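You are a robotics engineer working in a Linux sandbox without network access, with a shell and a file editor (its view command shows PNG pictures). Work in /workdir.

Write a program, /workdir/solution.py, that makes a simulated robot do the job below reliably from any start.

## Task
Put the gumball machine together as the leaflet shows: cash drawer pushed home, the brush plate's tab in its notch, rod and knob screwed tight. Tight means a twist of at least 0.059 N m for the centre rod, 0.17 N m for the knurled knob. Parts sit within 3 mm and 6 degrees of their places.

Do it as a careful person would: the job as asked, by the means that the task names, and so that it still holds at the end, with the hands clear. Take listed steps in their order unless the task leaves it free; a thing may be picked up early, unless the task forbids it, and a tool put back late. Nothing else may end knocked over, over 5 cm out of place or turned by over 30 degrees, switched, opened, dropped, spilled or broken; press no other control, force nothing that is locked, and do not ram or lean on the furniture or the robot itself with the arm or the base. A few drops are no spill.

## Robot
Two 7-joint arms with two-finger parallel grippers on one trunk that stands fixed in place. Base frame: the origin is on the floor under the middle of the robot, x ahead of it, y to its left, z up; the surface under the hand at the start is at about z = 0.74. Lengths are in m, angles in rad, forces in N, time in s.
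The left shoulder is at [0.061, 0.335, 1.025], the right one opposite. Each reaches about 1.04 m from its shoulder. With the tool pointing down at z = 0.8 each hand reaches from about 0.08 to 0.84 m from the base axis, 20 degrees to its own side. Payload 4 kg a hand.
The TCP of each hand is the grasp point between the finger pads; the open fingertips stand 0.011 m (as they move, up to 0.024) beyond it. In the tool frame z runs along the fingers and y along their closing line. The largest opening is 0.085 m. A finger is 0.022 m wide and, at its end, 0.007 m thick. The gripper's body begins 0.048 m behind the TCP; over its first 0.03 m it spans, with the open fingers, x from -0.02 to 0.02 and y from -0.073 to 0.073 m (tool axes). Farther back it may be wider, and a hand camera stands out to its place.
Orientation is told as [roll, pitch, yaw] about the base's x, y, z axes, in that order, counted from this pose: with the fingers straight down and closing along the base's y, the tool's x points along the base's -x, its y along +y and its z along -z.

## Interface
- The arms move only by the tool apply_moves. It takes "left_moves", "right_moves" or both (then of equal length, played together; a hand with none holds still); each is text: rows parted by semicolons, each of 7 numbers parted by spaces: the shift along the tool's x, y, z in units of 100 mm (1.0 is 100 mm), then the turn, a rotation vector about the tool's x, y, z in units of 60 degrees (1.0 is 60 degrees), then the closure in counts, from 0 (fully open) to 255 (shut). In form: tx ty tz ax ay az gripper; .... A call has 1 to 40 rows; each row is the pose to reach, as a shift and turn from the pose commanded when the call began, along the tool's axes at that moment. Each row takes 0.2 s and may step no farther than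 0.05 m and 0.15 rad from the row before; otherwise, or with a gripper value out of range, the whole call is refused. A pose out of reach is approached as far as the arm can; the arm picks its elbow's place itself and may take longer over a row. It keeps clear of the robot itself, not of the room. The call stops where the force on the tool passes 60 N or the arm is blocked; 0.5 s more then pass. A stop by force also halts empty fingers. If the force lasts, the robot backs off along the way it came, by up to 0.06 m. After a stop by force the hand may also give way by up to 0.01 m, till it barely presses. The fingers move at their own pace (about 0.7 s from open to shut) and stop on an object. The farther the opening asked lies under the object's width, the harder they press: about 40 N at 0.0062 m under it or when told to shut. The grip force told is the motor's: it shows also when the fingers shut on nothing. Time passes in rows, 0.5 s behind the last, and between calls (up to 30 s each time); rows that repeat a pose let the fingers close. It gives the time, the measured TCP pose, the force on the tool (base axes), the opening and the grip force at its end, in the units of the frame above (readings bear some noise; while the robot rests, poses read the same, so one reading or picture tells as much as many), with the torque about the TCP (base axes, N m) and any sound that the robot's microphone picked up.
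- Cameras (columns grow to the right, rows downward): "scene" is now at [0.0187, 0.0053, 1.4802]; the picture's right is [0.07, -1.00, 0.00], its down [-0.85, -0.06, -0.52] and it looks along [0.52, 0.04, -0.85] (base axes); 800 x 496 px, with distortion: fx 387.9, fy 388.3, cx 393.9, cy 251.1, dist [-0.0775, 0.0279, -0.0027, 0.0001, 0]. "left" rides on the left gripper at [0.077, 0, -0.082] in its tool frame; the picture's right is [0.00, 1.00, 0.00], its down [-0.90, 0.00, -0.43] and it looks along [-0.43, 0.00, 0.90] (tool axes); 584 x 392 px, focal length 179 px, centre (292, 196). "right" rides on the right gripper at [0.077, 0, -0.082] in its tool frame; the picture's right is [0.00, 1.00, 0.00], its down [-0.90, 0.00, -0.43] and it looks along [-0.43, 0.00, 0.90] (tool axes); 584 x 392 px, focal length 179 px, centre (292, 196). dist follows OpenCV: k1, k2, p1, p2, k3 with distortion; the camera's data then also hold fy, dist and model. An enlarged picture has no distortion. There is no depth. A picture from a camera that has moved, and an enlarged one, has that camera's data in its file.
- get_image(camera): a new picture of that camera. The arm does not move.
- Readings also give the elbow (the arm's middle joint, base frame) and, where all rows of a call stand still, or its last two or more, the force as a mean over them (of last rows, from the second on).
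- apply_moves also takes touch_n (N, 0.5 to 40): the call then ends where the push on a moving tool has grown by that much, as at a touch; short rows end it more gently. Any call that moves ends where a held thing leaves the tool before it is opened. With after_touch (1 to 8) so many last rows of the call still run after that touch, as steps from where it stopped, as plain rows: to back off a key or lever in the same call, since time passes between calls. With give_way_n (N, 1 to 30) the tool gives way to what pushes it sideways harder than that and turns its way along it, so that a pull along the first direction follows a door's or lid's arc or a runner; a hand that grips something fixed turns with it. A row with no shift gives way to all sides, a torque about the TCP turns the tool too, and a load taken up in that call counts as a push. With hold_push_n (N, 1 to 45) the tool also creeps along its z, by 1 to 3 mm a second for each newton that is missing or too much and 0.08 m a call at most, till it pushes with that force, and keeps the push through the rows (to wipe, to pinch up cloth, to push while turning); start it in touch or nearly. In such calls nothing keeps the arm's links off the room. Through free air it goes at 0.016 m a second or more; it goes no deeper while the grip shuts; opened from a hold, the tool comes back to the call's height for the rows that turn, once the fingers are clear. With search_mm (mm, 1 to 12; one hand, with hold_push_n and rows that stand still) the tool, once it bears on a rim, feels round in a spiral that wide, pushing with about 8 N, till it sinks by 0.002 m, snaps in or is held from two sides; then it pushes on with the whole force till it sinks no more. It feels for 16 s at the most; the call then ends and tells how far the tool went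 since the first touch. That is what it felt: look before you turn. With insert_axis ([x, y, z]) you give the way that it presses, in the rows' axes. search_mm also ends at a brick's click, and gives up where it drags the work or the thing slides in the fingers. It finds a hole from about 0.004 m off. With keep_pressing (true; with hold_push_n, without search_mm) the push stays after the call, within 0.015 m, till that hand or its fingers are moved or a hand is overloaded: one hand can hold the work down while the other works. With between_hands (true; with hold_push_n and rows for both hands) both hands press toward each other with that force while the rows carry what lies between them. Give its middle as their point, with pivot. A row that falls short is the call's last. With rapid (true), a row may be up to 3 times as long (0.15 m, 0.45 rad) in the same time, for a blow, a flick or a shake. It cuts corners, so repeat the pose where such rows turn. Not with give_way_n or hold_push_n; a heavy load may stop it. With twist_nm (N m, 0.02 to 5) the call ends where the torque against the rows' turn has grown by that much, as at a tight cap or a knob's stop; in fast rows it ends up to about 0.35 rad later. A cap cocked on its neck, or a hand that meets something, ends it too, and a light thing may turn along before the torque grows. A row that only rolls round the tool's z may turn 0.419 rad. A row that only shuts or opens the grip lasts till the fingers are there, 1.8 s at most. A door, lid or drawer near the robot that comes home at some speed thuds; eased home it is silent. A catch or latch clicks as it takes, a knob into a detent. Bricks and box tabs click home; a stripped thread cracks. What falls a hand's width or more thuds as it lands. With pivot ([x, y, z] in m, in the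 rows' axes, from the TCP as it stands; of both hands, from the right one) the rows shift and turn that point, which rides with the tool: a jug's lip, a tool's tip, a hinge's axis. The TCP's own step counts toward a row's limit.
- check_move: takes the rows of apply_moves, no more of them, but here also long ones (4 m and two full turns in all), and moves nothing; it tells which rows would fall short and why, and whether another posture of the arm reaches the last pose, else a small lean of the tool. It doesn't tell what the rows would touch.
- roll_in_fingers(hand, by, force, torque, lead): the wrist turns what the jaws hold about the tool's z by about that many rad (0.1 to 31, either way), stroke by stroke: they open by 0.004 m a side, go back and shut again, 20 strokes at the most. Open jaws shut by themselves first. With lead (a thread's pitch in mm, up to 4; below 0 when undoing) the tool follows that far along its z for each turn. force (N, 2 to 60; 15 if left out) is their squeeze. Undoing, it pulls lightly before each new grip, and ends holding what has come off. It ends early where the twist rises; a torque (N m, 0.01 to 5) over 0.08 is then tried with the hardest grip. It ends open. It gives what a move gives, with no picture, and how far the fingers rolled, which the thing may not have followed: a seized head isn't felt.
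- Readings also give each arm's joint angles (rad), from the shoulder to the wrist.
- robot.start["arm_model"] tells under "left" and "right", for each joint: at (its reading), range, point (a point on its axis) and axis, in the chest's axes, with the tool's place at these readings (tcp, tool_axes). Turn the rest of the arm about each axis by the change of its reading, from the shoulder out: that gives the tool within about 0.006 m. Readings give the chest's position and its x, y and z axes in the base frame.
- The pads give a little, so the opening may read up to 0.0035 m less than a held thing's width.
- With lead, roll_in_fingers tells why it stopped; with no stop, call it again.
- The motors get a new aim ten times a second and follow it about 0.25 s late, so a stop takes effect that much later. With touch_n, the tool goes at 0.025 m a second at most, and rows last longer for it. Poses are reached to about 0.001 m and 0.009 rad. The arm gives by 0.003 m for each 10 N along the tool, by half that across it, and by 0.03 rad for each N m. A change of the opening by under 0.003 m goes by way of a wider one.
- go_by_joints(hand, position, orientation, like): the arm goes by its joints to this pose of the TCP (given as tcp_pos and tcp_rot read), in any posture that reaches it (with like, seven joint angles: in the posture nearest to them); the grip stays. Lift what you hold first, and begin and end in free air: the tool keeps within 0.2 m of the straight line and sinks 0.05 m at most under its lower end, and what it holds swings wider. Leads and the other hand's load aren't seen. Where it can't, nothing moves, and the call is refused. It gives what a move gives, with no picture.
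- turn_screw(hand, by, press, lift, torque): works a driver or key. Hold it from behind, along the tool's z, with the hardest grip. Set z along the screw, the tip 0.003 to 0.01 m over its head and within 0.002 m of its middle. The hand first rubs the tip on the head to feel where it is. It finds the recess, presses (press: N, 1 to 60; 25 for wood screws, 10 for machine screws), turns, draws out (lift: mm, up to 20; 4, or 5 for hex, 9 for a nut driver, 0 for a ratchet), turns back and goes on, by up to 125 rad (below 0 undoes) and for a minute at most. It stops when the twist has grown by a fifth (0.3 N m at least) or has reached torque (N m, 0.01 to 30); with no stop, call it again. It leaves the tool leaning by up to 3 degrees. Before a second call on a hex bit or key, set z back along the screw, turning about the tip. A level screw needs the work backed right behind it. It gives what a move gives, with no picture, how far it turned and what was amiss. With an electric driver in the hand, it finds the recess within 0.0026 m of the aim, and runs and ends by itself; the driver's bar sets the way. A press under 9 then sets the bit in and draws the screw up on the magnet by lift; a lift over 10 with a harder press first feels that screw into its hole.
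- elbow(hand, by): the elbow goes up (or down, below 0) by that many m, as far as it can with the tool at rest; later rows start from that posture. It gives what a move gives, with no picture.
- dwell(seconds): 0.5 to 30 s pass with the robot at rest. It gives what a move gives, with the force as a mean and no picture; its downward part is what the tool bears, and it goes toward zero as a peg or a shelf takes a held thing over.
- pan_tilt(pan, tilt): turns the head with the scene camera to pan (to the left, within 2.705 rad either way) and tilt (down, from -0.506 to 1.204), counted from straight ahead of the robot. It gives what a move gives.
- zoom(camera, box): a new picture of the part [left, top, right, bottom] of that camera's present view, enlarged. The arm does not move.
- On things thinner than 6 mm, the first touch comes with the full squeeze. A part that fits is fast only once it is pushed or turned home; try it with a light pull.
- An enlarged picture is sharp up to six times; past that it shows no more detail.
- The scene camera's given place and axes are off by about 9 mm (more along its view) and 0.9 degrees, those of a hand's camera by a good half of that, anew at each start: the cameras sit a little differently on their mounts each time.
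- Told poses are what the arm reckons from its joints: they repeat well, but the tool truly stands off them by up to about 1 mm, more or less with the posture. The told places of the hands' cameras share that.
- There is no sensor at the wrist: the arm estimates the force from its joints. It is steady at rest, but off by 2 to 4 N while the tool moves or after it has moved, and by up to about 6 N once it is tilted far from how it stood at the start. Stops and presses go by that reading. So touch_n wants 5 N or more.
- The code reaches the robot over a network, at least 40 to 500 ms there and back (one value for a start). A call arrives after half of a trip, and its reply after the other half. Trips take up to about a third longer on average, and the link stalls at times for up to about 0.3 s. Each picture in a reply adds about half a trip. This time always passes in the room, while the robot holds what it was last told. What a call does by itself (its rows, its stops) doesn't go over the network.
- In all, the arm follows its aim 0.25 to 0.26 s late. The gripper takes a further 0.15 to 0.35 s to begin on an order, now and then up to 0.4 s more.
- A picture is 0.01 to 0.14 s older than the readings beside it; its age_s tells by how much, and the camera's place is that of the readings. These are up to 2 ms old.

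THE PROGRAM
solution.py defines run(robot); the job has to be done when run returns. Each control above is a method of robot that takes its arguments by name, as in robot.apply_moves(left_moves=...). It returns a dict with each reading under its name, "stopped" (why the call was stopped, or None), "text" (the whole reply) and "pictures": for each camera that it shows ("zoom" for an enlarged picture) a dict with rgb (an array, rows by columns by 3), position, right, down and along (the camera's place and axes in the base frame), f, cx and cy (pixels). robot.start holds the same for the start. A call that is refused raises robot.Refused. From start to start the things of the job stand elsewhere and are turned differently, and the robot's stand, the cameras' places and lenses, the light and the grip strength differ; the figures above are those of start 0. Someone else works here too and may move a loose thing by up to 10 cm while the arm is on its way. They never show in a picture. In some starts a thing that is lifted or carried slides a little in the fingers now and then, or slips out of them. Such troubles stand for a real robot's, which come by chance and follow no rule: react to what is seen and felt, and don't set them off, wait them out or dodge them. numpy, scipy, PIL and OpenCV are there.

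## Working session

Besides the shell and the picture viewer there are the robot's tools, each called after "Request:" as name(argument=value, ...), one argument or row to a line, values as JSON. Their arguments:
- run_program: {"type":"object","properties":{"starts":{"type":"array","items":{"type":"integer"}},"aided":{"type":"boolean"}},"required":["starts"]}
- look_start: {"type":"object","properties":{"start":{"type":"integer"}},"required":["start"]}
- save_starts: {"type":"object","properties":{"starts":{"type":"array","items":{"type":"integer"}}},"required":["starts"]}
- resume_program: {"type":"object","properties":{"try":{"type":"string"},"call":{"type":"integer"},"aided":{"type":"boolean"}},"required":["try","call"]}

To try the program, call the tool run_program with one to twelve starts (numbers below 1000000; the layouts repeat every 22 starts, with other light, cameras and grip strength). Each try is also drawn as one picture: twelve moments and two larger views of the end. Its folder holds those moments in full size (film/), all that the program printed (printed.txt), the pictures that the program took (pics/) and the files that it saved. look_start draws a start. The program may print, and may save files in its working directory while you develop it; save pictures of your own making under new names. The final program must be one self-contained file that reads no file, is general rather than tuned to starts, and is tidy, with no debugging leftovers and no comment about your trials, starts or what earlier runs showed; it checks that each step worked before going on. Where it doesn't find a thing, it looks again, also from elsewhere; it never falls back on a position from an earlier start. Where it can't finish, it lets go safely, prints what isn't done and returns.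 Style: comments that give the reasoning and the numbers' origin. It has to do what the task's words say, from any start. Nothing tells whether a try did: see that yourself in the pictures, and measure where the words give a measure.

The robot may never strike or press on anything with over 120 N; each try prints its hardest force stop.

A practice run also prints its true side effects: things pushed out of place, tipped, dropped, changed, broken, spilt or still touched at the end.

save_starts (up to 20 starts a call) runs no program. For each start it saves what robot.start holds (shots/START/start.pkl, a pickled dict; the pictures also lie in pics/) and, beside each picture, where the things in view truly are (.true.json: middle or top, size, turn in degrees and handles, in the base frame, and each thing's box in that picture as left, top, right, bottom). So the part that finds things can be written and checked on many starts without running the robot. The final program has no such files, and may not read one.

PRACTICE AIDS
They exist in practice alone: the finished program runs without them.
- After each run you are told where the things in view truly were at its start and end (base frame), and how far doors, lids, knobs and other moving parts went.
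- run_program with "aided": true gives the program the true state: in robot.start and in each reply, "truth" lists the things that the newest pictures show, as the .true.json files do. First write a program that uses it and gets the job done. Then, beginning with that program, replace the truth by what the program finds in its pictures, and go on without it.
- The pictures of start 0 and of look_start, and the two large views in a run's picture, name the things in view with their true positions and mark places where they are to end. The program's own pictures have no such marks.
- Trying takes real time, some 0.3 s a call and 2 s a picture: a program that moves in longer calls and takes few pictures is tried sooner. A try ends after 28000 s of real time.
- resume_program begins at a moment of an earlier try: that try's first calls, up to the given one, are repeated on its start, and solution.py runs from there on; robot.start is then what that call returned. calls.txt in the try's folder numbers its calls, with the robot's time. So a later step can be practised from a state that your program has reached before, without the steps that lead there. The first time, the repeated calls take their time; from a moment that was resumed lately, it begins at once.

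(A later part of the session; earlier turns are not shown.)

```bash
cd /workdir; cat src/s3_view.py; cat src/s4_find.py
```

```text
# ---------------------------------------------------------------- pictures

def ramp(value, low, high):
    return np.clip((value - low) / (high - low), 0, 1)


def camera_of(picture):
    return frame(picture['position'], np.array([picture['right'], picture['down'], picture['along']]).T)


def zoom_box(picture, camera, points):
    """The part of a camera's whole picture that shows these points, at most six times enlarged."""
    size = np.array(picture['rgb'].shape[1::-1])
    local = put(np.linalg.inv(camera), points)
    pixels = local[:, :2] / np.maximum(local[:, 2:], 0.02) * picture['f'] + [picture['cx'], picture['cy']]
    low, high = np.clip([pixels.min(axis=0), pixels.max(axis=0)], 0, size)
    extent = size * np.clip(((high - low) / size).max(), 1 / 6, 1)
    corner = np.clip((low + high - extent) / 2, 0, size - extent)
    return [int(value) for value in (*corner, *(corner + extent))]


class View:
    """A picture without distortion. mount corrects the told frame of its camera: a shift and a
    turn, both in the camera's axes."""

    def __init__(self, picture, told, mount):
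        self.rgb, self.told, self.focal = picture['rgb'], told, picture['f']
        self.centre = np.array([picture['cx'], picture['cy']]) - 0.5
        self.size = np.array(self.rgb.shape[1::-1])
        self.hidden = self.fingers = np.zeros(self.rgb.shape[:2], np.uint8)
        self.fields = {}
        self.remount(mount)

    def remount(self, mount):
        camera = self.told @ frame(mount[:3], spin(mount[3:]))
        self.eye, self.axes = camera[:3, 3], camera[:3, :3]

    def pixels(self, points):
        local = (points - self.eye) @ self.axes
        return local[..., :2] / np.maximum(local[..., 2:], 0.005) * self.focal + self.centre

    def scale(self, pose):
        """Pixels for each metre, at this place."""
        return self.focal / max((pose[:3, 3] - self.eye) @ self.axes[:, 2], 0.05)

    def inside(self, pixels):
        return ((pixels > 2) & (pixels < self.size - 3)).all(axis=-1)

    def sample(self, image, pixels):
        """The image's values at these pixels; 0 outside it."""
        u, v = np.moveaxis(np.rint(np.clip(pixels, 0, self.size - 1)).astype(int), -1, 0)
        return image[v, u] * self.inside(pixels)

    def outline(self, pose, solids, margin=2):
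        """A mask of what these convex solids cover."""
        mask = np.zeros_like(self.hidden)
        for solid in solids:
            hull = cv2.convexHull(np.clip(self.pixels(put(pose, solid)), -2e4, 2e4).astype(np.int32))
            cv2.fillConvexPoly(mask, hull, 1)
        return cv2.dilate(mask, np.ones((2 * margin + 1,) * 2, np.uint8))

    def hide(self, things):
        """From now on, these things (name: frame) and the fingers are left out of account."""
        self.hidden = self.fingers.copy()
        for name, pose in things.items():
            self.hidden |= self.outline(pose, SHAPES[name].solids)

    def focus(self, pose, things):
        """Hides what stands before this frame. The globe can be seen through."""
        eye = upright(self.eye)
        self.hide({name: other for name, other in things.items()
                   if name != 'globe' and apart(other, pose) > 0.03 and apart(other, eye) < apart(pose, eye)})

    @cached_property
    def channels(self):
        """Light and two hues. Logarithms make contrasts independent of the light. Red counts
        double: glass and chrome differ from the green table by little else."""
        red, green, blue = np.log(self.rgb.astype(np.float32) + 16).transpose(2, 0, 1)
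        return np.dstack([(red + green + blue) / 3, 2 * (red - green), blue - green])

    @cached_property
    def colours(self):
        """How much each pixel belongs to each class of colour, from 0 to 1. All is taken against
        the table's own colour, which takes out the light and the camera's cast."""
        smooth = cv2.GaussianBlur(self.channels, (0, 0), 1.2)
        greenness = -smooth[..., 1] / 2 - smooth[..., 2]
        table = np.median(smooth[greenness > 0.7 * np.percentile(greenness, 97)], axis=0)
        light, red, blue = (smooth - table).transpose(2, 0, 1)
        red = red / 2
        other = ramp(np.hypot(red, blue), 0.06, 0.14)
        pale = other * ramp(-red, -0.75, -0.6) * ramp(blue, -0.1, 0.0)
        return dict(other=other, pale=pale, glass=ramp(red + blue, 0.03, 0.12),
                    red=ramp(red, 0.8, 1.0),
                    wood=ramp(red, 0.4, 0.5) * ramp(-blue, 0.0, 0.1) * ramp(-red, -1.1, -0.9),
                    black=pale * ramp(-light, 0.3, 0.6),
                    white=pale * ramp(light, 0.05, 0.25))

    def field(self, blur):
        """The edges at this scale, as complex numbers: the size tells how clear an edge is (0 to
        1), the phase is twice its normal's angle, so it doesn't matter which side is lighter."""
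        blur = 2 ** (round(2 * np.log2(max(blur, 1))) / 2)
        if blur not in self.fields:
            smooth = cv2.GaussianBlur(self.channels, (0, 0), blur)
            gx, gy = (cv2.Sobel(smooth, -1, i, 1 - i, scale=blur / 8) for i in (1, 0))
            xx, yy, xy = (gx * gx).sum(axis=2), (gy * gy).sum(axis=2), (gx * gy).sum(axis=2)
            peak = cv2.dilate(xx + yy, np.ones((2 * int(blur) + 1,) * 2, np.uint8))
            grain = 3 * np.median((xx + yy)[::4, ::4]) + 0.012 ** 2
            self.fields[blur] = (xx - yy + 2j * xy) / (peak + grain)
        return self.fields[blur]

    def project(self, shape, pose):
        """The shape's visible edge points (own frame), their pixels and the edges' normals."""
        points, directions = shape.edges(pose, self.eye)
        pixels = self.pixels(put(pose, points))
        along = self.pixels(put(pose, points + 1e-4 * directions)) - pixels
        normals = along[:, ::-1] * [1, -1] / (norm(along, axis=1, keepdims=True) + 1e-9)
        return points, pixels, normals

    def search(self, shape, poses, shifts, step):
        """The best of these frames with any of these shifts, which lie a step apart."""
        field = self.field(0.7 * step * self.scale(poses[0]))
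        best = (-np.inf, poses[0])
        for pose in poses:
            points, _, normals = self.project(shape, pose)
            pixels = self.pixels(put(pose, points) + shifts[:, None])
            clear = (self.sample(field, pixels) * (normals @ [1, -1j]) ** 2).real
            score = ((clear - 0.2) * self.sample(1 - self.hidden, pixels)).sum(axis=1)
            if score.max() > best[0]:
                best = (score.max(), moved(pose, np.r_[shifts[score.argmax()], 0, 0, 0]))
        return best[1]

    def clearness(self, shape, pose):
        """For each edge point of the shape: how clear its edge is, and whether it is in sight."""
        _, pixels, normals = self.project(shape, pose)
        shown = self.sample(1 - self.hidden, pixels)
        field = self.field(0.5 * MM * self.scale(pose))
        return (self.sample(field, pixels) * (normals @ [1, -1j]) ** 2).real * shown, shown

    def match(self, shape, pose):
        """How clearly the picture shows the shape's edges there, and what share of them it could
        show; both from 0 to 1."""
        clear, shown = self.clearness(shape, pose)
        return clear.sum() / max(shown.sum(), 12), shown.mean()

    def evidence(self, shape, pose):
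        """An edge that shows speaks for the frame, one that should and doesn't against it."""
        clear, shown = self.clearness(shape, pose)
        return (clear - 0.25 * shown).sum()

    def snap(self, shape, pose, reach):
        """For the shape's edge points, the clearest edges within reach: points, pixels, normals."""
        points, pixels, normals = self.project(shape, pose)
        keep = self.sample(1 - self.hidden, pixels) > 0
        points, pixels, normals = points[keep], pixels[keep], normals[keep]
        if not len(points):
            return points, pixels, normals
        reach = max(reach * self.scale(pose), 1.5)
        across = np.arange(-np.ceil(reach) - 1.5, np.ceil(reach) + 1.6, 0.5)
        profile = 0
        for along in (-3, -1.5, 0, 1.5, 3):
            grid = ((pixels + along * normals[:, ::-1] * [1, -1])[:, None]
                    + across[:, None] * normals[:, None]).astype(np.float32)
            profile = profile + cv2.remap(self.channels, grid[..., 0], grid[..., 1], cv2.INTER_LINEAR,
                                          borderMode=cv2.BORDER_REPLICATE) / 5
        slope = norm(profile[:, 4:] + profile[:, 3:-1] - profile[:, 1:-3] - profile[:, :-4], axis=2)
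        across = across[2:-2]
        left, middle, right = slope[:, :-2], slope[:, 1:-1], slope[:, 2:]
        peaks = np.sqrt(middle) * ((middle >= left) & (middle > right) & (middle > 0.03))
        peaks *= np.exp(-(across[1:-1] / reach) ** 2)
        pick = np.arange(len(points)), peaks.argmax(axis=1)
        bend = np.minimum(left[pick] - 2 * middle[pick] + right[pick], -1e-6)
        offset = across[1:-1][pick[1]] + 0.25 * (left[pick] - right[pick]) / bend
        keep = peaks[pick] > 0
        return points[keep], (pixels + offset[:, None] * normals)[keep], normals[keep]

    def misses(self, pose, snapped):
        """By how many mm the shape's edges miss the snapped ones."""
        points, pixels, normals = snapped
        miss = ((self.pixels(put(pose, points)) - pixels) * normals).sum(axis=1)
        return miss / (self.scale(pose) * MM)

    def fit(self, shape, pose, freedom, reaches=(2.5, 1.5, 0.8, 0.6)):
        """The frame that lays the shape's edges on the picture's. freedom: the directions, as rows
        of shift and turn, in which it may change."""
        # Unknowns of like size: 1 is a mm, or a turn that moves the part's rim by about that.
        freedom = np.asarray(freedom, float) * [MM, MM, MM, 0.02, 0.02, 0.02]
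        for reach in reaches:
            snapped = self.snap(shape, pose, reach * MM)
            if len(snapped[0]) < 8:
                break
            change = solve(lambda x: self.misses(moved(pose, x @ freedom), snapped),
                           len(freedom), reach / 3)
            pose = moved(pose, change @ freedom)
        return pose


def solve(misses, count, tolerance):
    """Least squares from zero, with little weight on misses far over the tolerance. A weak pull
    toward zero keeps unknowns at rest that the picture doesn't tell."""
    return least_squares(lambda x: np.r_[misses(x), 0.03 * x], np.zeros(count), loss='cauchy',
                         f_scale=tolerance, xtol=1e-4, ftol=1e-5, max_nfev=30).x


SLIDE, TURN, LIFT, LEAN = np.eye(6)[[0, 1]], np.eye(6)[[5]], np.eye(6)[[2]], np.eye(6)[[3, 4]]


# ---------------------------------------------------------------- finding things

CELL = 0.004
CELLS = np.stack(np.meshgrid(np.arange(0.1, 1.3, CELL), np.arange(-0.9, 0.9, CELL), [TABLE],
                             indexing='ij'), axis=-1)[:, :, 0]


def lookup(chart, points):
    """The values that a chart over CELLS has under these points."""
    index = np.rint((points[..., :2] - CELLS[0, 0, :2]) / CELL).astype(int)
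    index = np.clip(index, 0, np.array(chart.shape) - 1)
    return chart[index[..., 0], index[..., 1]]


def disc(radius):
    size = 2 * round(radius / CELL) + 1
    return cv2.getStructuringElement(cv2.MORPH_ELLIPSE, (size, size))


def depth_in(mask):
    """How far each cell lies inside the mask; below 0 outside."""
    inner, outer = (cv2.distanceTransform(m.astype(np.uint8), cv2.DIST_L2, 5) for m in (mask, ~mask))
    return (inner - outer) * CELL


class Table:
    """Charts of the table, from a picture of the scene camera.

    top:  how far a cell lies inside the free table top.
    room: how far it is from anything tall. Whatever ends the view of the green top (leaflet,
          cartons, wall) counts as tall, and so does all that is behind it.
    backdrop: the top with its notches closed, for a part not yet found may have cut those.
    """

    def __init__(self, view, parts):
        pixels = view.pixels(CELLS)
        green = view.sample(view.colours['other'] < 0.5, pixels).astype(np.uint8)
        count, labels = cv2.connectedComponents(cv2.morphologyEx(green, cv2.MORPH_OPEN, disc(0.008)))
        if count < 2:
            raise GiveUp('the table is not in sight')
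        green = labels == 1 + np.bincount(labels[labels > 0] - 1).argmax()
        hull = cv2.fillConvexPoly(np.zeros(green.shape, np.uint8),
                                  cv2.convexHull(cv2.findNonZero(green.astype(np.uint8))), 1) > 0
        offset = (CELLS - view.eye)[..., :2]
        distance = norm(offset, axis=2)
        ray = np.rint((np.arctan2(offset[..., 1], offset[..., 0]) + np.pi) / 0.012).astype(int)
        far = np.full(ray.max() + 1, distance[green].min() + 0.1)
        np.maximum.at(far, ray[green], distance[green])
        # Where a part ends the view, the table goes on as far as on both sides of it.
        covered = sum((view.outline(pose, SHAPES[name].solids, 6) for name, pose in parts.items()),
                      view.fingers) > 0
        cut = view.sample(covered, pixels) & (abs(distance - far[ray]) < 0.01)
        clear = np.setdiff1d(np.arange(len(far)), ray[cut])
        for i in np.unique(ray[cut]):
            after = np.searchsorted(clear, i)
            far[i] = max(far[i], far[clear[max(after - 1, 0):after + 1]].min())
        low = distance <= far[ray]
        for name, pose in parts.items():
            low |= norm((CELLS - pose[:3, 3])[..., :2], axis=2) < SHAPES[name].radius
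        self.top, self.room = depth_in(hull & low), depth_in(low)
        self.backdrop = cv2.morphologyEx((self.top > 0.006).astype(np.uint8), cv2.MORPH_CLOSE, disc(0.1))


def steps(span, step):
    return np.arange(-round(span / step), round(span / step) + 1) * step


def settle_on(view, shape, pose, span, turn=0.1, lift=0.0):
    """The frame of a standing part that is known to within span, turn and lift."""
    for step in sorted({max(span / 6, 1.5 * MM), 1.5 * MM}, reverse=True):
        turns = steps(min(shape.period / 2, turn), step / shape.radius)
        shifts = np.array(list(product(steps(span, step), steps(span, step), steps(lift, 0.004))))
        pose = view.search(shape, [moved(pose, np.r_[0, 0, 0, UP * t]) for t in turns], shifts, step)
        span, turn = 1.4 * step, 1.4 * step / shape.radius
    return view.fit(shape, pose, np.r_[SLIDE, TURN[:shape.period > 0], LIFT[:lift > 0]])


def locate(view, shape, guess, span, lift=0.0):
    """The frame of a standing part whose turn is unknown."""
    pose = settle_on(view, shape, guess, span, np.inf)
    poses = [pose]
    if shape.flip:
        poses.append(pose @ upright((2 * shape.flip * MM, 0), np.pi, 0))
    if shape.flip or lift:
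        poses = [settle_on(view, shape, pose, 0.005, lift=lift) for pose in poses]
    return max(poses, key=lambda pose: view.evidence(shape, pose))


def turned_to_fit(view, shape, pose):
    """The frame with its turn searched anew: a small thing like the plate's tab only counts once
    the place is exact."""
    turns = steps(shape.period / 2, 1.5 * MM / shape.radius)
    pose = view.search(shape, [pose @ upright((0, 0), turn, 0) for turn in turns], np.zeros((1, 3)), 1.5 * MM)
    return view.fit(shape, pose, np.r_[SLIDE, TURN])


def front_of(view, body):
    """The body's frame with its four sides told apart, or None if the view doesn't tell. Seen from
    above, the chrome coin handle stands out before the table, which shows on both its flanks."""
    chrome = view.colours['other'] * (1 - view.colours['red'])
    sides, signs = [body @ upright((0, 0), i * np.pi / 2, 0) for i in range(4)], np.full(4, np.nan)
    for i, side in enumerate(sides):
        handle, flanks = (view.project(shape, side)[1] for shape in (HANDLE, FLANKS))
        if view.sample(1 - view.fingers, handle).sum() > 10:
            signs[i] = view.sample(chrome, handle).mean() - view.sample(chrome, flanks).sum() / max(len(flanks), 5)
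    likely, possible = np.flatnonzero(signs > 0.55), np.flatnonzero(~(signs < 0.2))
    return next((sides[found[0]] for found in (likely, possible) if len(found) == 1), None)


def candidates(view, name, table):
    """Frames where the picture may show this part standing, with their matches, the best first.
    Patches of the part's colour and size are proposed, and the edges decide."""
    shape = SHAPES[name]
    radius, height = np.array(shape.patch) * MM
    raised = CELLS + height * UP
    behind = view.eye + (raised - view.eye) * (view.eye[2] - TABLE) / (view.eye[2] - TABLE - height)
    colour = view.sample(view.colours[shape.colour] * (1 - view.hidden), view.pixels(raised))
    colour = (colour * lookup(table.backdrop, behind)).astype(np.float32)
    inner, outer = (cv2.filter2D(colour, -1, disc(r) / disc(r).sum()) for r in (radius, 1.6 * radius))
    score = cv2.GaussianBlur(inner - 0.6 * outer, (0, 0), 1)
    peaks = np.argwhere((score == cv2.dilate(score, disc(0.7 * radius)))
                        & (score > max(0.3 * score.max(), 0.05)))
    found = []
    for i, j in sorted(peaks, key=lambda at: -score[at[0], at[1]])[:3 if shape.period else 7]:
        pose = locate(view, shape, upright(CELLS[i, j]), max(0.5 * shape.radius, 0.01))
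        found.append((view.match(shape, pose)[0], pose))
    return sorted(found, key=lambda entry: -entry[0])
```

```bash
cd /workdir; cat src/s5_arm.py
```

```text
# ---------------------------------------------------------------- the arms
# A hand's pose is (x, y, z, heading, tilt, cant). With no tilt and cant the fingers point down,
# and the heading is the way from the TCP to the hand's camera. A tilt swings the fingers toward
# the camera's side, a cant sideways. Changing the heading alone keeps a held part level.

UPPER_ARM, FOREARM, HAND = 0.4208, 0.3143, 0.3095   # from the arm's model
STRETCH = 0.718                                     # shoulder to wrist; the straight arm has 0.735


def tool_frame(pose):
    c, s = np.cos(pose[3]), np.sin(pose[3])
    return frame(pose[:3], np.array([[c, s, 0], [s, -c, 0], [0, 0, -1]]) @ spin([pose[5], pose[4], 0]))


def pose_of(tool, heading):
    """The pose of this tool frame, with its heading within half a turn of the given one."""
    heading += wrap(np.arctan2(tool[1, 0] + tool[0, 1], tool[0, 0] - tool[1, 1]) - heading)
    level = tool_frame([0, 0, 0, heading, 0, 0])
    cant, tilt, _ = Rotation.from_matrix(level[:3, :3].T @ tool[:3, :3]).as_rotvec()
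    return np.r_[tool[:3, 3], heading, tilt, cant]


def shifted(pose, shift):
    return np.r_[pose[:3] + shift, pose[3:]]


def backed(pose, distance):
    """The pose, drawn back along the fingers."""
    return shifted(pose, -distance * tool_frame(pose)[:3, 2])


def look_pose(point, heading, tilt, height):
    """The pose, this high over the point, whose camera has the point clear of the fingers:
    0.27 rad from their direction."""
    camera = 0.077 * np.array([np.cos(tilt), np.sin(tilt)]) + 0.082 * np.array([-np.sin(tilt), np.cos(tilt)])
    ahead = camera[0] + (height + camera[1]) * np.tan(tilt - 0.27)
    return np.r_[point - ahead * unit(heading) + height * UP, heading, tilt, 0]


def between(a, b, step, turn):
    """Even steps from pose a to pose b, without a."""
    count = max(1, int(np.ceil(max(norm((b - a)[:3]) / step, norm((b - a)[3:]) / turn))))
    return [a + (b - a) * (i + 1) / count for i in range(count)]


def fingertip(opening):
    """How far the fingertips stand beyond the TCP. They swing on links 57 mm long."""
    return np.sqrt(0.05715 ** 2 - (opening / 2 - 0.0055) ** 2) - 0.0324


def finger_solids(opening):
    """What of the hand its camera sees: pads, fingers, links and palm, in the tool's frame."""
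    half, tip = opening / 2 / MM, fingertip(opening) / MM
    right = [corners(-12, 12, half - 0.3, half + 8, tip - 38, tip + 0.5),
             corners(-14, 14, half + 5, half + 19, tip - 60, tip - 17),
             np.r_[corners(-20, 20, half - 1, half + 32, tip - 44, tip - 42), corners(-20, 20, 5, 75, -62, -58)]]
    return [solid * MM for solid in (*right, *(solid * [1, -1, 1] for solid in right),
                                     corners(-38, 38, -40, 40, -85, -48))]


def hand_lumps(opening):
    """The hand as lumps (x, y, z, level radius, half height) in the tool's frame."""
    half, tip = opening / 2 / MM, fingertip(opening) / MM
    right = [(6, half + 4, tip - 6, 7), (-6, half + 4, tip - 6, 7), (0, half + 8, tip - 28, 13),
             (0, half + 14, tip - 55, 20), (0, 53, -58, 21), (0, 22, -68, 21), (52, 22, -150, 26)]
    middle = [(0, 0, -116, 39), (0, 0, -170, 48), (0, 0, -240, 50),     # palm and wrist
              (90, 0, -94, 20), (62, 0, -95, 16), (-38, 0, -98, 18)]    # camera, bracket, plug
    lumps = np.array(right + [(x, -y, z, r) for x, y, z, r in right] + middle) * MM
    return lumps[:, [0, 1, 2, 3, 3]]


class Arm:
    """One arm, its hand and the hand's camera."""

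    def __init__(self, robot, side):
        self.robot, self.side = robot, side
        self.sign = 1 if side == 'left' else -1
        self.shoulder = np.array([0.061, 0.335 * self.sign, 1.025])
        # High, and out of the scene camera's view and the other arm's way.
        self.parking = np.array([0.67, 0.32 * self.sign, 1.24, 0, 0.7, 0])
        self.read(robot.start)
        self.pose = self.real       # as commanded
        self.closure = 0
        self.whole_picture = robot.start['pictures'][side]
        self.camera = np.linalg.inv(self.tool) @ camera_of(self.whole_picture)
        self.mount = np.zeros(6)
        self.calibrated = False
        self.load = None            # the name of the part in the fingers,
        self.held = None            # and its frame in the tool's
        self.exit = []              # the poses that lead out of a tight place

    def read(self, reply):
        turn = Rotation.from_euler('xyz', reply[self.side + '_tcp_rot']).as_matrix()
        self.tool = frame(reply[self.side + '_tcp_pos'], turn @ np.diag([-1.0, 1, -1]))
        self.opening = reply[self.side + '_opening']
        # The last joint is mid-range when the camera is on the far side, so it tells the winding.
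        self.real = pose_of(self.tool, self.azimuth(self.tool[:3, 3])
                            - self.sign * reply[self.side + '_joint angles'][6])

    def azimuth(self, point):
        return np.arctan2(point[1] - self.shoulder[1], point[0] - self.shoulder[0])

    def pose_for(self, part, held):
        """The pose that brings a part, held so, to this frame."""
        return pose_of(part @ np.linalg.inv(held), self.azimuth(part[:3, 3]))

    def wrist(self, pose):
        """The wrist as seen from the shoulder, and the least and greatest level distance that it
        can have at its height. Nearer in, the upper arm would stand upright and flip over."""
        wrist = backed(pose, HAND)[:3] - self.shoulder
        least = UPPER_ARM * np.sin(0.2) + np.sqrt(max(
            FOREARM ** 2 - (UPPER_ARM * np.cos(0.2) - wrist[2]) ** 2, 0.2 ** 2))
        return wrist, least, np.sqrt(max(STRETCH ** 2 - wrist[2] ** 2, least ** 2))

    def reaches(self, pose):
        """Whether the arm takes this pose with some way left in every joint."""
        wrist, least, most = self.wrist(pose)
        azimuth = np.arctan2(wrist[1], wrist[0])
        if not least - MM <= norm(wrist[:2]) <= most + MM or abs(pose[3] - azimuth) > 2.55:
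            return False
        slope = np.arctan2(wrist[2], norm(wrist[:2])) - np.arccos(
            (FOREARM ** 2 + wrist @ wrist - UPPER_ARM ** 2) / (2 * FOREARM * norm(wrist)))
        forearm = np.cos(slope) * unit(azimuth) + np.sin(slope) * UP
        return 0.3 < np.arccos(np.clip(forearm @ tool_frame(pose)[:3, 2], -1, 1)) < 1.95

    def in_reach(self, pose):
        """The pose, shifted toward the shoulder or away from it as far as the reach demands."""
        wrist, least, most = self.wrist(pose)
        distance = norm(wrist[:2])
        return shifted(pose, wrist * [1, 1, 0] * (np.clip(distance, least, most) / distance - 1))

    def play(self, poses, **options):
        """One row for each pose. Returns why the arm stopped short, or None."""
        while poses:
            # A call has 40 rows at most, and its turns stay under half a turn to be unambiguous.
            count = next((i for i, pose in enumerate(poses[:40]) if abs(pose[3] - self.pose[3]) > 2.8), 40)
            batch, poses = poses[:count], poses[count:]
            back = np.linalg.inv(tool_frame(self.pose))
            rows = []
            for pose in batch:
                change = back @ tool_frame(pose)
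                row = np.r_[change[:3, 3] * 10, Rotation.from_matrix(change[:3, :3]).as_rotvec() * 3 / np.pi]
                rows.append(' '.join(f'{value:.5f}' for value in row) + f' {self.closure}')
            reply = self.robot.apply_moves(**{self.side + '_moves': ';'.join(rows)}, **options)
            self.read(reply)
            stopped, off = reply['stopped'], self.real - batch[-1]
            # After a stop or a push, the commanded pose has followed the hand.
            self.pose = self.real if stopped or 'hold_push_n' in options else batch[-1]
            # Dragging the body bends the arm by nearly 1 cm; more than that is a fault.
            if 'hold_push_n' not in options and (norm(off[:3]) > 0.015 or norm(off[3:]) > 0.08):
                stopped = stopped or 'it fell short'
            if self.load and self.opening < GRIPS[self.load].width - 0.005:
                name, self.load = self.load, None
                raise Setback(f'the {name} has slipped out of the fingers', name)
            if stopped:
                return stopped
        return None

    def move(self, *goals, speed=0.15, touch=None):
        """Goes straight from goal to goal. With touch (N), returns whether it met something."""
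        poses = [self.pose]
        for goal in goals:
            poses += between(poses[-1], goal, speed * 0.2, 0.13)
        stopped = self.play(poses[1:], **({'touch_n': touch} if touch else {}))
        if stopped and not touch:
            raise Setback(f'the {self.side} arm was stopped: {stopped}')
        return bool(stopped)

    def leave(self):
        """Backs out of a tight place."""
        way, self.exit = self.exit, []
        self.move(*way, speed=0.08)

    def press(self, poses, force, **options):
        """Plays these poses while it pushes straight down."""
        down = [round(float(value), 4) for value in -self.tool[2, :3]]
        self.play(poses, hold_push_n=force, insert_axis=down, **options)

    def set_fingers(self, opening):
        """A count of closure is 0.335 mm."""
        self.closure = int(np.clip(round((0.0853 - opening) / 0.000335), 0, 255))
        self.play([self.pose])

    def release(self, opening):
        self.load = None
        self.set_fingers(opening)

    def roll(self, angle, torque):
        """Screws with the fingers. Returns how far they turned, and whether the twist was reached."""
        self.load = None
        reply = self.robot.roll_in_fingers(hand=self.side, by=angle, force=15, torque=torque,
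                                           lead=float(np.copysign(PITCH / MM, angle)))
        self.read(reply)
        self.pose = self.real
        self.closure = int(np.clip(round((0.0853 - self.opening) / 0.000335), 0, 255))
        return reply['fingers rolled'], 'twist' in (reply['stopped'] or '')

    def view(self, points):
        """An enlarged picture of these points. The camera's frame is taken from the hand's at
        rest, so that what is measured in it goes with the poses that the hand is sent to."""
        self.read(self.robot.dwell(seconds=0.5))
        told = self.tool @ self.camera
        box = zoom_box(self.whole_picture, told @ frame(self.mount[:3], spin(self.mount[3:])), points)
        view = View(self.robot.zoom(camera=self.side, box=box)['pictures']['zoom'], told, self.mount)
        view.hidden = view.fingers = view.outline(self.tool, finger_solids(self.opening))
        return view

    def shadow(self, view, tool):
        """A mask of what the held part hides in a view, with the tool at this frame."""
        return view.outline(tool @ self.held, SHAPES[self.load].solids if self.load != 'globe' else [])

    def would_see(self, pose, shape, place):
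        """The share of a shape's edges that would show past fingers and load from this pose."""
        tool = tool_frame(pose)
        view = View(self.whole_picture, tool @ self.camera, self.mount)
        view.hidden = view.outline(tool, finger_solids(self.opening)) | self.shadow(view, tool)
        return view.sample(1 - view.hidden, view.project(shape, place)[1]).mean()
```

```bash
cd /workdir; cat src/s6_plan.py
```

```text
# ---------------------------------------------------------------- planning

ORDER = ('drawer', 'wheel', 'plate', 'rod', 'globe', 'ring', 'lid', 'knob')

# How a part is gripped: its width there, and the opening to come with; the height of the lowest
# corner of the fingertips, and the middle of the contact, in the part's frame; the headings, as
# first and step from the part's x, or None for any; the greatest tilt with which it is mounted.
Grip = namedtuple('Grip', 'width opening low point headings lean')
GRIPS = dict(
    body=Grip(0.014, 0.036, 0.086, (0, 0, 0.094), None, 0.3),                   # by its post
    drawer=Grip(0.013, 0.034, 0.004, (0.0445, 0, 0.012), (0, np.pi), 0.3),      # by its handle
    wheel=Grip(0.024, 0.044, 0.013, (0, 0, 0.020), None, 0.3),                  # by the hubs,
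    plate=Grip(0.033, 0.050, 0.0045, (0, 0, 0.010), (0, np.pi / 2), 0.15),      # clear of the springs
    rod=Grip(0.012, 0.040, 0.074, (0, 0, 0.092), (np.pi / 2, np.pi / 3), 0.6),  # across the flats
    globe=Grip(0.052, 0.076, 0.102, (0, 0, 0.108), None, 0.3),                  # by its neck
    ring=Grip(0.060, 0.080, 0.002, (0, 0, 0.008), None, 0.15),
    lid=Grip(0.022, 0.042, 0.0175, (0, 0, 0.022), None, 0.15),                  # by its boss
    knob=Grip(0.0245, 0.046, 0.004, (0, 0, 0.009), None, 0.0))

# Heights of a part's foot over the body's, found by touch: when home, and when it hovers clear of
# the stud that it goes over. Rod and knob bear on their threads this much above home.
SEAT = dict(drawer=0.012, wheel=0.078, plate=0.089, rod=0.104, globe=0.094, ring=0.1975, lid=0.205, knob=0.231)
HOVER = dict(drawer=0.020, wheel=0.122, plate=0.122, rod=0.122, globe=0.250, ring=0.248, lid=0.248, knob=0.248)
THREAD = dict(rod=0.006, knob=0.006)
PITCH = 0.001
STROKE = 0.8        # how far the wrist turns at a stroke when the fingers screw
# The drawer's middle before the body's axis: hovering clear of the plinth, with its end on the
# plinth's lip, far enough in to stay when let go, and home.
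DRAWER_CLEAR, DRAWER_LIP, DRAWER_IN, DRAWER_HOME = 0.120, 0.1055, 0.050, 0.0242
BACK = 0.075        # a hand comes from this far behind its grip, where its camera sees all the part
RAISE = 0.035       # a part is lifted straight up by this, which also frees the rod from its peg
TILTS = (0, 0.15, -0.15, 0.3, -0.3, 0.45, 0.6, 0.75)

Plan = namedtuple('Plan', 'cost arm grip goal')     # goal: the frame that the part is carried to


def seat_of(name, body, height=None, out=DRAWER_HOME, yaw=0.0):
    """A part's frame on the body, home unless told otherwise."""
    return body @ upright((out * (name == 'drawer'), 0), yaw, SEAT[name] if height is None else height)


def standoff(tilt):
    """How far out on the drawer's handle a leaning finger has to go to keep off the drawer's
    front, which stands 13 mm over the handle's middle."""
    return max(0.013 * abs(np.tan(tilt)) + 0.012 / np.cos(tilt) - 0.0135, 0)


def grip_pose(name, part, heading, tilt):
    grip = GRIPS[name]
    middle = put(part, np.add(grip.point, [standoff(tilt) * (name == 'drawer'), 0, 0]))
    # The pads are 22 mm wide, so a tilt lowers one corner.
    height = grip.low - grip.point[2] + fingertip(grip.width) * np.cos(tilt) + 0.011 * abs(np.sin(tilt))
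    return np.r_[middle + height * (UP - np.tan(tilt) * unit(heading)), heading, tilt, 0]


def part_lumps(name, pose):
    """A part as flat lumps along its foot."""
    lumps = []
    for x, y, length, width, rounding, _ in SHAPES[name].columns:
        short = max(min(length, width), 0.008 * (length > 0))
        spots = product(*(np.linspace(-1, 1, 2 * int(np.ceil(size / 0.03)) + 1) * size if size > 0 else [0]
                          for size in (length - short, width - short)))
        lumps += [(x + u, y + v, 0, rounding + 1.25 * short, 0) for u, v in spots]
    return placed(pose, np.array(lumps))


def placed(pose, lumps):
    return np.c_[put(pose, lumps[:, :3]), lumps[:, 3:]]


def along(poses, lumps):
    """The lumps of a hand and its load, at each of these poses."""
    return np.array([placed(tool_frame(pose), lumps) for pose in poses])


def laden(name, held):
    return np.r_[hand_lumps(GRIPS[name].width), part_lumps(name, held)]


def gaps(lumps, things):
    """For each pose's lumps, how far they keep from these things (name: frame) or over them."""
    least = np.full(lumps.shape[:-2], 1.0)
    for name, pose in things.items():
        columns = SHAPES[name].columns
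        local = put(np.linalg.inv(pose), lumps[..., None, :3])
        beside = norm(np.maximum(abs(local[..., :2] - columns[:, :2]) - columns[:, 2:4], 0), axis=-1)
        gap = np.maximum(beside - columns[:, 4] - lumps[..., 3:4], local[..., 2] - columns[:, 5] - lumps[..., 4:])
        least = np.minimum(least, gap.min(axis=(-2, -1)))
    return least


def without(things, *names):
    return {name: pose for name, pose in things.items() if name not in names}


def around(things, name, pose):
    """The things that a hand at this part has to keep clear of: not those that it sits on."""
    return {other: place for other, place in things.items()
            if other != name and (name == 'drawer' or apart(place, pose) > 0.03)}


def cheapest(plans):
    return min(plans, key=lambda plan: plan.cost, default=None)


def ranked(plans):
    """The plans that are possible, the best first."""
    return sorted((plan for plan in plans if plan.cost < np.inf), key=lambda plan: plan.cost)


def best_of(plans):
    return next(iter(ranked(plans)), None)


class Planner:
    """Chooses grips, places and ways. things always maps names to frames."""

    def __init__(self, arms, table):
        self.arms, self.table = arms, table

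    def room(self, lumps):
        return (lookup(self.table.room, lumps) - lumps[..., 3]).min(axis=-1)

    def price(self, arm, poses, lumps, things):
        """What speaks against these poses: little room, tilt, a wound wrist. Infinite if they
        are out of reach or touch something."""
        if not all(arm.reaches(pose) for pose in poses):
            return np.inf
        swept = along(poses, lumps)
        # The chart of tall things errs on the safe side: the leaflet leans away.
        gap = min(gaps(swept, things).min(), self.room(swept).min() + 0.005)
        if gap < 0.004 or (swept[..., 2] - swept[..., 4])[swept[..., 4] > 0.015].min() < TABLE + 0.005:
            return np.inf
        return (40 * max(0.022 - gap, 0) + abs(poses[0][4])
                + 0.05 * (poses[0][3] - arm.azimuth(poses[0])) ** 2)

    def lookouts(self, point, things, arms=None):
        """Plans to look at this point from above all loose things, each from another side; the
        best first."""
        plans = []
        for arm, turn in product(arms or self.arms, (0, 0.7, -0.7)):
            poses = [look_pose(point, arm.azimuth(point) + turn, tilt, max(z - point[2], 0.1))
                     for tilt, z in product((0.25, 0.5, 0.7, 0.9), (0.94, 1.03))]
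            unparking = 0.1 * np.allclose(arm.pose, arm.parking)
            plans.append(cheapest(Plan(self.price(arm, [pose], hand_lumps(0.085), things) + pose[2] + unparking,
                                       arm, pose, None) for pose in poses))
        return ranked(plans)

    def sighting(self, arm, hover, base, things):
        """A pose near the hovering one, from which the camera sees the base past the held part."""
        lumps, others, options = laden(arm.load, arm.held), without(things, arm.load), []
        for back, side, rise in product((0.045, 0.025), (0, 0.08, -0.08, 0.14, -0.14), (0.005, 0.04, 0.08)):
            shift = rise * UP - back * unit(hover[3]) + side * unit(hover[3] + np.pi / 2)
            pose = shifted(hover, shift)
            if self.price(arm, [pose], lumps, others) < np.inf:
                hidden = 1 - arm.would_see(pose, MOUNTED[base], things[base])
                options.append(Plan(norm(shift) + hidden ** 3, arm, pose, None))
        return cheapest(options).grip if options else hover

    def screwing(self, name, things):
        """A plan to turn a part that sits on its thread, with room for the wrist's strokes."""
        part, plans = seat_of(name, things['body'], SEAT[name] + THREAD[name]), []
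        for arm, turn in product(self.arms, steps(1.5, 0.5)):
            poses = [grip_pose(name, part, arm.azimuth(part[:3, 3]) + turn + stroke, 0)
                     for stroke in (0, -STROKE, STROKE)]
            cost = self.price(arm, poses, hand_lumps(GRIPS[name].opening), around(things, name, part))
            plans.append(Plan(cost, arm, poses[0], None))
        return best_of(plans)

    def grips(self, name, part, things, lean=np.inf):
        """The ways to pick this part up, the best first."""
        grip, plans = GRIPS[name], []
        for arm in self.arms:
            azimuth = arm.azimuth(part[:3, 3])
            if grip.headings:
                first, step = grip.headings
                headings = azimuth + wrap(yaw_of(part) + first + np.arange(0, 6.28, step) - azimuth)
            else:
                headings = azimuth + steps(2.4, 0.3)
            for heading, tilt in product(headings, TILTS):
                if abs(tilt) <= lean and (name != 'drawer' or standoff(tilt) < 0.01):
                    pose = grip_pose(name, part, heading, tilt)
                    poses = [pose, backed(pose, BACK / 2), backed(pose, BACK), shifted(pose, RAISE * UP)]
                    cost = self.price(arm, poses, hand_lumps(grip.opening), around(things, name, part))
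                    # With a finger between its springs, the plate has little play.
                    cost += 0.7 * (name == 'plate' and abs(wrap(heading - yaw_of(part), np.pi)) < 0.1)
                    plans.append(Plan(cost, arm, pose, None))
        return ranked(plans)

    def mounting(self, arm, name, held, things):
        """The cheapest way for this arm to mount a part that it holds so: cost and hovering frame."""
        body = things['body']
        if name == 'drawer':
            stops = [seat_of(name, body, HOVER[name], DRAWER_CLEAR), seat_of(name, body, out=DRAWER_LIP),
                     seat_of(name, body, out=0.08), seat_of(name, body, out=DRAWER_IN)]
            poses = [arm.pose_for(stop, held) for stop in stops]
            poses.append(shifted(poses[0], 0.05 * UP))
            cost = max(self.price(arm, poses, hand_lumps(GRIPS[name].opening), without(things, name)),
                       self.price(arm, poses, laden(name, held), without(things, name, 'body')))
            # From behind the handle, the camera sees little of the drawer.
            return cost + 0.4 * (held[0, 0] > 0), stops[0]
        yaws = [0.0]
        if name != 'plate':
            yaws = (arm.azimuth(body[:3, 3]) - arm.pose_for(body, held)[3]) + np.array([0, 0.5, -0.5, 1, -1, 1.6, -1.6])
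        beside = around(things, name, body)
        options = []
        for yaw in yaws:
            stops = [seat_of(name, body, height, yaw=yaw) for height in (HOVER[name], SEAT[name])]
            poses = [arm.pose_for(stop, held) for stop in stops]
            options.append((self.price(arm, poses, hand_lumps(GRIPS[name].opening), beside), stops[0]))
            if options[-1][0] < abs(poses[0][4]) + 0.05:
                break
        return min(options, key=lambda option: option[0])

    def direct(self, name, part, things):
        """The best plan to pick the part up and mount it in one go, or None."""
        plans, tried = [], set()
        for plan in self.grips(name, part, things, GRIPS[name].lean):
            # A round part can be mounted with any heading, so one grip for each arm and tilt will do.
            key = (plan.arm.side, plan.grip[4], plan.grip[3] * (name in ('drawer', 'plate')))
            if key not in tried:
                tried.add(key)
                cost, goal = self.mounting(plan.arm, name, np.linalg.inv(tool_frame(plan.grip)) @ part, things)
                plans.append(plan._replace(cost=plan.cost + cost, goal=goal))
        return best_of(plans)

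    def nominal(self, arm, name, part, tilt):
        """Whether the arm reaches a part at this frame with its camera on the far side."""
        return arm.reaches(grip_pose(name, part, arm.azimuth(part[:3, 3]), tilt))

    def mounters(self, name, body):
        """The arms and tilts that reach over the body with this part."""
        over = body @ upright((0, 0), z=HOVER[name] + 0.004)
        return [(arm, tilt) for arm, tilt in product(self.arms, TILTS)
                if 0 <= tilt <= GRIPS[name].lean and self.nominal(arm, name, over, tilt)]

    def spots(self, name, things):
        """Places on the table for a part, and how much room it has at each."""
        radius = SHAPES[name].radius
        spots = CELLS[::5, ::5][self.table.top[::5, ::5] > radius + 0.02]
        lumps = np.c_[spots, np.tile([radius, 0], (len(spots), 1))][:, None]
        return spots, np.minimum(gaps(lumps, things), lookup(self.table.room, spots) - radius - 0.01)

    def placings(self, arm, name, held, spot, things):
        """Plans to set a part, held so, down at this spot; the best first."""
        plans, unturned = [], arm.pose_for(upright(spot), held)[3]
        for turn in (0, 0.6, -0.6, 1.2, -1.2, 1.9, -1.9):
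            goal = upright(spot, arm.azimuth(spot) + turn - unturned, spot[2])
            pose = arm.pose_for(goal, held)
            poses = [pose, backed(pose, BACK), shifted(pose, RAISE * UP)]
            plans.append(Plan(self.price(arm, poses, hand_lumps(GRIPS[name].opening), things), arm, pose, goal))
        return ranked(plans)

    def refuge(self, arm, things, taken):
        """A plan to be rid of the held part, near where it came from but not at the places taken."""
        name, others = arm.load, without(things, arm.load)
        if name == 'rod':
            return best_of(self.placings(arm, name, arm.held, put(things['block'], PEG * UP), others))
        spots, free = self.spots(name, others)
        for place in taken:
            free[norm(spots - place, axis=1) < 0.12] = 0
        cost = norm(spots - things[name][:3, 3], axis=1) + 12 * np.maximum(0.05 - free, 0)
        plans = (best_of(self.placings(arm, name, arm.held, spots[i], others))
                 for i in np.argsort(cost) if free[i] > 0.012)
        return next(filter(None, plans), None)

    def aside(self, name, things, lanes, site):
        """A plan to set the part down clear of the lanes, if possible where it can be mounted from
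        once the body stands at the site."""
        part, shape, others = things[name], SHAPES[name], without(things, name)
        spots, free = self.spots(name, others)
        free = np.minimum(free, self.spots(name, {'body': site})[1] - 0.01)
        if len(lanes):
            beside = norm(spots[:, None, :2] - lanes[:, :2], axis=2) - lanes[:, 3] - shape.radius
            free = np.minimum(free, np.maximum(beside, lanes[:, 2] - lanes[:, 4] - TABLE - shape.height).min(axis=1))
        # A spot is good if it is near, roomy and at an easy reach for an arm that can mount the part.
        helpers = [arm for arm, _ in self.mounters(name, site)] or self.arms
        strain = np.min([abs(norm(spots[:, :2] - arm.shoulder[:2], axis=1) - 0.53) for arm in helpers], axis=0)
        way = norm(spots[:, :2] - part[:2, 3], axis=1)
        cost = way + 12 * np.maximum(0.05 - free, 0) + 6 * np.maximum(strain - 0.11, 0)
        grips = {}
        for plan in self.grips(name, part, things):
            grips.setdefault((plan.arm.side, plan.grip[4], plan.grip[3] * bool(GRIPS[name].headings)), plan)
        grips = list(grips.values())
        grips = [plan for plan in grips if plan.cost < grips[0].cost + 0.5][:8]
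        # What blocks the drawer now is cleared away before its turn.
        later = {'body': site} if len(lanes) else {**others, 'body': site}
        plans, stopgap = [], None
        for i in [i for i in np.argsort(cost) if free[i] > 0.022]:
            if plans and cost[i] + grips[0].cost > cheapest(plans).cost or len(plans) > 5:
                break
            for plan in grips:
                placings = self.placings(plan.arm, name, np.linalg.inv(tool_frame(plan.grip)) @ part, spots[i], others)
                for placing in placings[:None if GRIPS[name].headings else 1]:
                    option = plan._replace(cost=plan.cost + placing.cost + cost[i], goal=placing.goal)
                    stopgap = stopgap or (option if way[i] > 0.04 else None)
                    onward = self.direct(name, placing.goal, later)
                    if onward:
                        plans.append(option._replace(cost=option.cost + onward.cost))
        return cheapest(plans) or stopgap

    def pushing(self, things):
        """A plan for shut fingertips to push the drawer home; its pose is the one at the end."""
        drawer, plans = seat_of('drawer', things['body']), []
        out = drawer[:3, 0]
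        for arm, side, tilt in product(self.arms, (0, np.pi), TILTS[:6]):
            azimuth = arm.azimuth(drawer[:3, 3])
            pose = grip_pose('drawer', drawer, azimuth + wrap(yaw_of(drawer) + side - azimuth), tilt)
            # From the grip on the handle to behind it: its last 7.5 mm, half a pad, and what a
            # tilt brings forward of the pad over the handle's height.
            pose = shifted(pose, out * (0.0075 + 0.011 / np.cos(tilt) + 0.007 * abs(np.tan(tilt)) - standoff(tilt)))
            poses = [pose, shifted(pose, 0.036 * out), shifted(pose, 0.036 * out + 0.06 * UP)]
            plans.append(Plan(self.price(arm, poses, hand_lumps(0.0), without(things, 'drawer')), arm, pose, None))
        return best_of(plans)

    def drawer_lane(self, fixed):
        """The cost and the lumps of the easiest way to put the drawer in, or None."""
        drawer, options = seat_of('drawer', fixed['body']), []
        push = self.pushing(fixed)
        for arm, side, tilt in product(self.arms if push else (), (0, np.pi), TILTS[:5]):
            held = np.linalg.inv(tool_frame(grip_pose('drawer', drawer, yaw_of(drawer) + side, tilt))) @ drawer
            options.append((self.mounting(arm, 'drawer', held, fixed)[0], arm, held))
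        cost, arm, held = min(options, key=lambda option: option[0], default=(np.inf, None, None))
        if cost == np.inf:
            return None
        poses = [arm.pose_for(seat_of('drawer', fixed['body'], out=out), held)
                 for out in np.linspace(DRAWER_IN, DRAWER_CLEAR, 4)]
        lumps = np.r_[hand_lumps(GRIPS['drawer'].opening), part_lumps('drawer', held)]
        return cost + push.cost, np.vstack([*along(poses, lumps), *along([push.grip], hand_lumps(0.0))])

    def site(self, things):
        """Where the body is to stand. Returns its frame, the lanes that its way there and the
        drawer's need, and the parts in those. Each part to be handled twice costs 1."""
        body = things['body']
        fixed = {name: things[name] for name in ('block', 'rod') if name in things}
        loose = without(things, 'body', *fixed)
        picks = {name: {(arm, tilt) for arm, tilt in product(self.arms, TILTS)
                        if self.nominal(arm, name, moved(things[name], np.r_[RAISE * UP, 0, 0, 0]), tilt)}
                 for name in ORDER[1:] if name in things}
        options = []
        for shift in product(steps(0.24, 0.02), steps(0.24, 0.02), [0]):
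            site, way = moved(body, np.r_[shift, 0, 0, 0]), norm(shift)
            if way and (way < 0.025 or lookup(self.table.top, site[:3, 3]) < 0.09
                        or lookup(self.table.room, site[:3, 3]) < 0.13):
                continue
            # A slid body ends a few mm off its aim, so it is aimed well inside the reach.
            spare = moved(site, np.r_[0.012 * unit(0.0) * bool(way), 0, 0, 0])
            able = {name: set(self.mounters(name, spare)) for name in ORDER[1:]}
            if not all(able.values()) or 'rod' in picks and not able['rod'] & picks['rod']:
                continue
            track = np.vstack([part_lumps('body', moved(body, np.r_[np.array(shift) * share, 0, 0, 0]))
                               for share in np.linspace(0.3, 1, 2 + int(way / 0.03))])[:None if way else 0]
            if way and gaps(track, fixed) < 0.008:
                continue
            blockers = {name for name in loose if way and gaps(track, {name: loose[name]}) < 0.008}
            twice = {name for name in picks if not able[name] & picks[name]}
            options.append((0.7 * bool(way) + 6 * way, blockers, twice, site, track))
        best = None
        for cost, blockers, twice, site, track in sorted(options, key=lambda o: o[0] + len(o[1] | o[2])):
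            if best and cost + len(blockers | twice) > best[0]:
                break
            lane = self.drawer_lane({**fixed, 'body': site})
            if lane:
                blockers = blockers | {name for name in without(loose, 'drawer')
                                       if gaps(lane[1], {name: loose[name]}) < 0.01}
                cost += lane[0] + len(blockers | twice)
                if not best or cost < best[0]:
                    best = (cost, site, np.r_[track, lane[1]], sorted(blockers))
        if not best:
            raise GiveUp('there is no place for the body where the hands can work on it')
        return best[1:]

    def route(self, arm, goal, lumps, things, least):
        """Poses that lead up, over and down to the goal: as low as the things allow, but at
        least this high. Near tall things the hand turns on a detour toward the robot."""
        def polar(pose):
            azimuth = arm.azimuth(pose)
            return np.r_[norm(pose[:2] - arm.shoulder[:2]), azimuth / 2, pose[2], pose[3] - azimuth, pose[4:]]

        def plain(pose):
            return np.r_[arm.shoulder[:2] + pose[0] * unit(2 * pose[1])[:2], pose[2], pose[3] + 2 * pose[1], pose[4:]]

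        start, end = polar(arm.pose), polar(goal)
        best = None
        for height, detour in product(np.arange(least, 1.2, 0.025), (0, 0.5, 1)):
            up, over = (np.r_[pose[:2], max(pose[2], height), pose[3:]] for pose in (start, end))
            place = (up[:3] + over[:3]) / 2
            place[:2] += detour * (np.array([0.5, -0.2 * arm.sign]) - place[:2])
            stops = [start, up, *([np.r_[place, up[3:]], np.r_[place, over[3:]]] if detour else []), over, end]
            poses = [arm.pose] + [arm.in_reach(plain(pose)) for a, b in zip(stops, stops[1:]) if norm(b - a) > 1e-4
                                  for pose in between(a, b, 0.022, 0.09)] + [goal]
            swept = along(poses, lumps)
            way = np.r_[0, np.cumsum(norm(np.diff(poses, axis=0)[:, :2], axis=1))]
            lacks = []
            for gap in (gaps(swept, things), self.room(swept)):
                # Near its ends, a way needs no more room than they have.
                need = np.minimum(0.022, np.minimum(gap[0] + way / 3, gap[-1] + (way[-1] - way) / 3) - 0.003)
                lacks.append(max((need - gap).max(), 0))
            cost = 50 * lacks[0] + 10 * lacks[1] + height + 0.05 * detour
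            if not best or cost < best[0]:
                best = (cost, lacks[0], poses[1:])
            if best[0] <= height + 0.025:
                break
        if best[1] > 0.012:
            raise Setback(f'the {arm.side} hand has no free way')
        return best[2]
```

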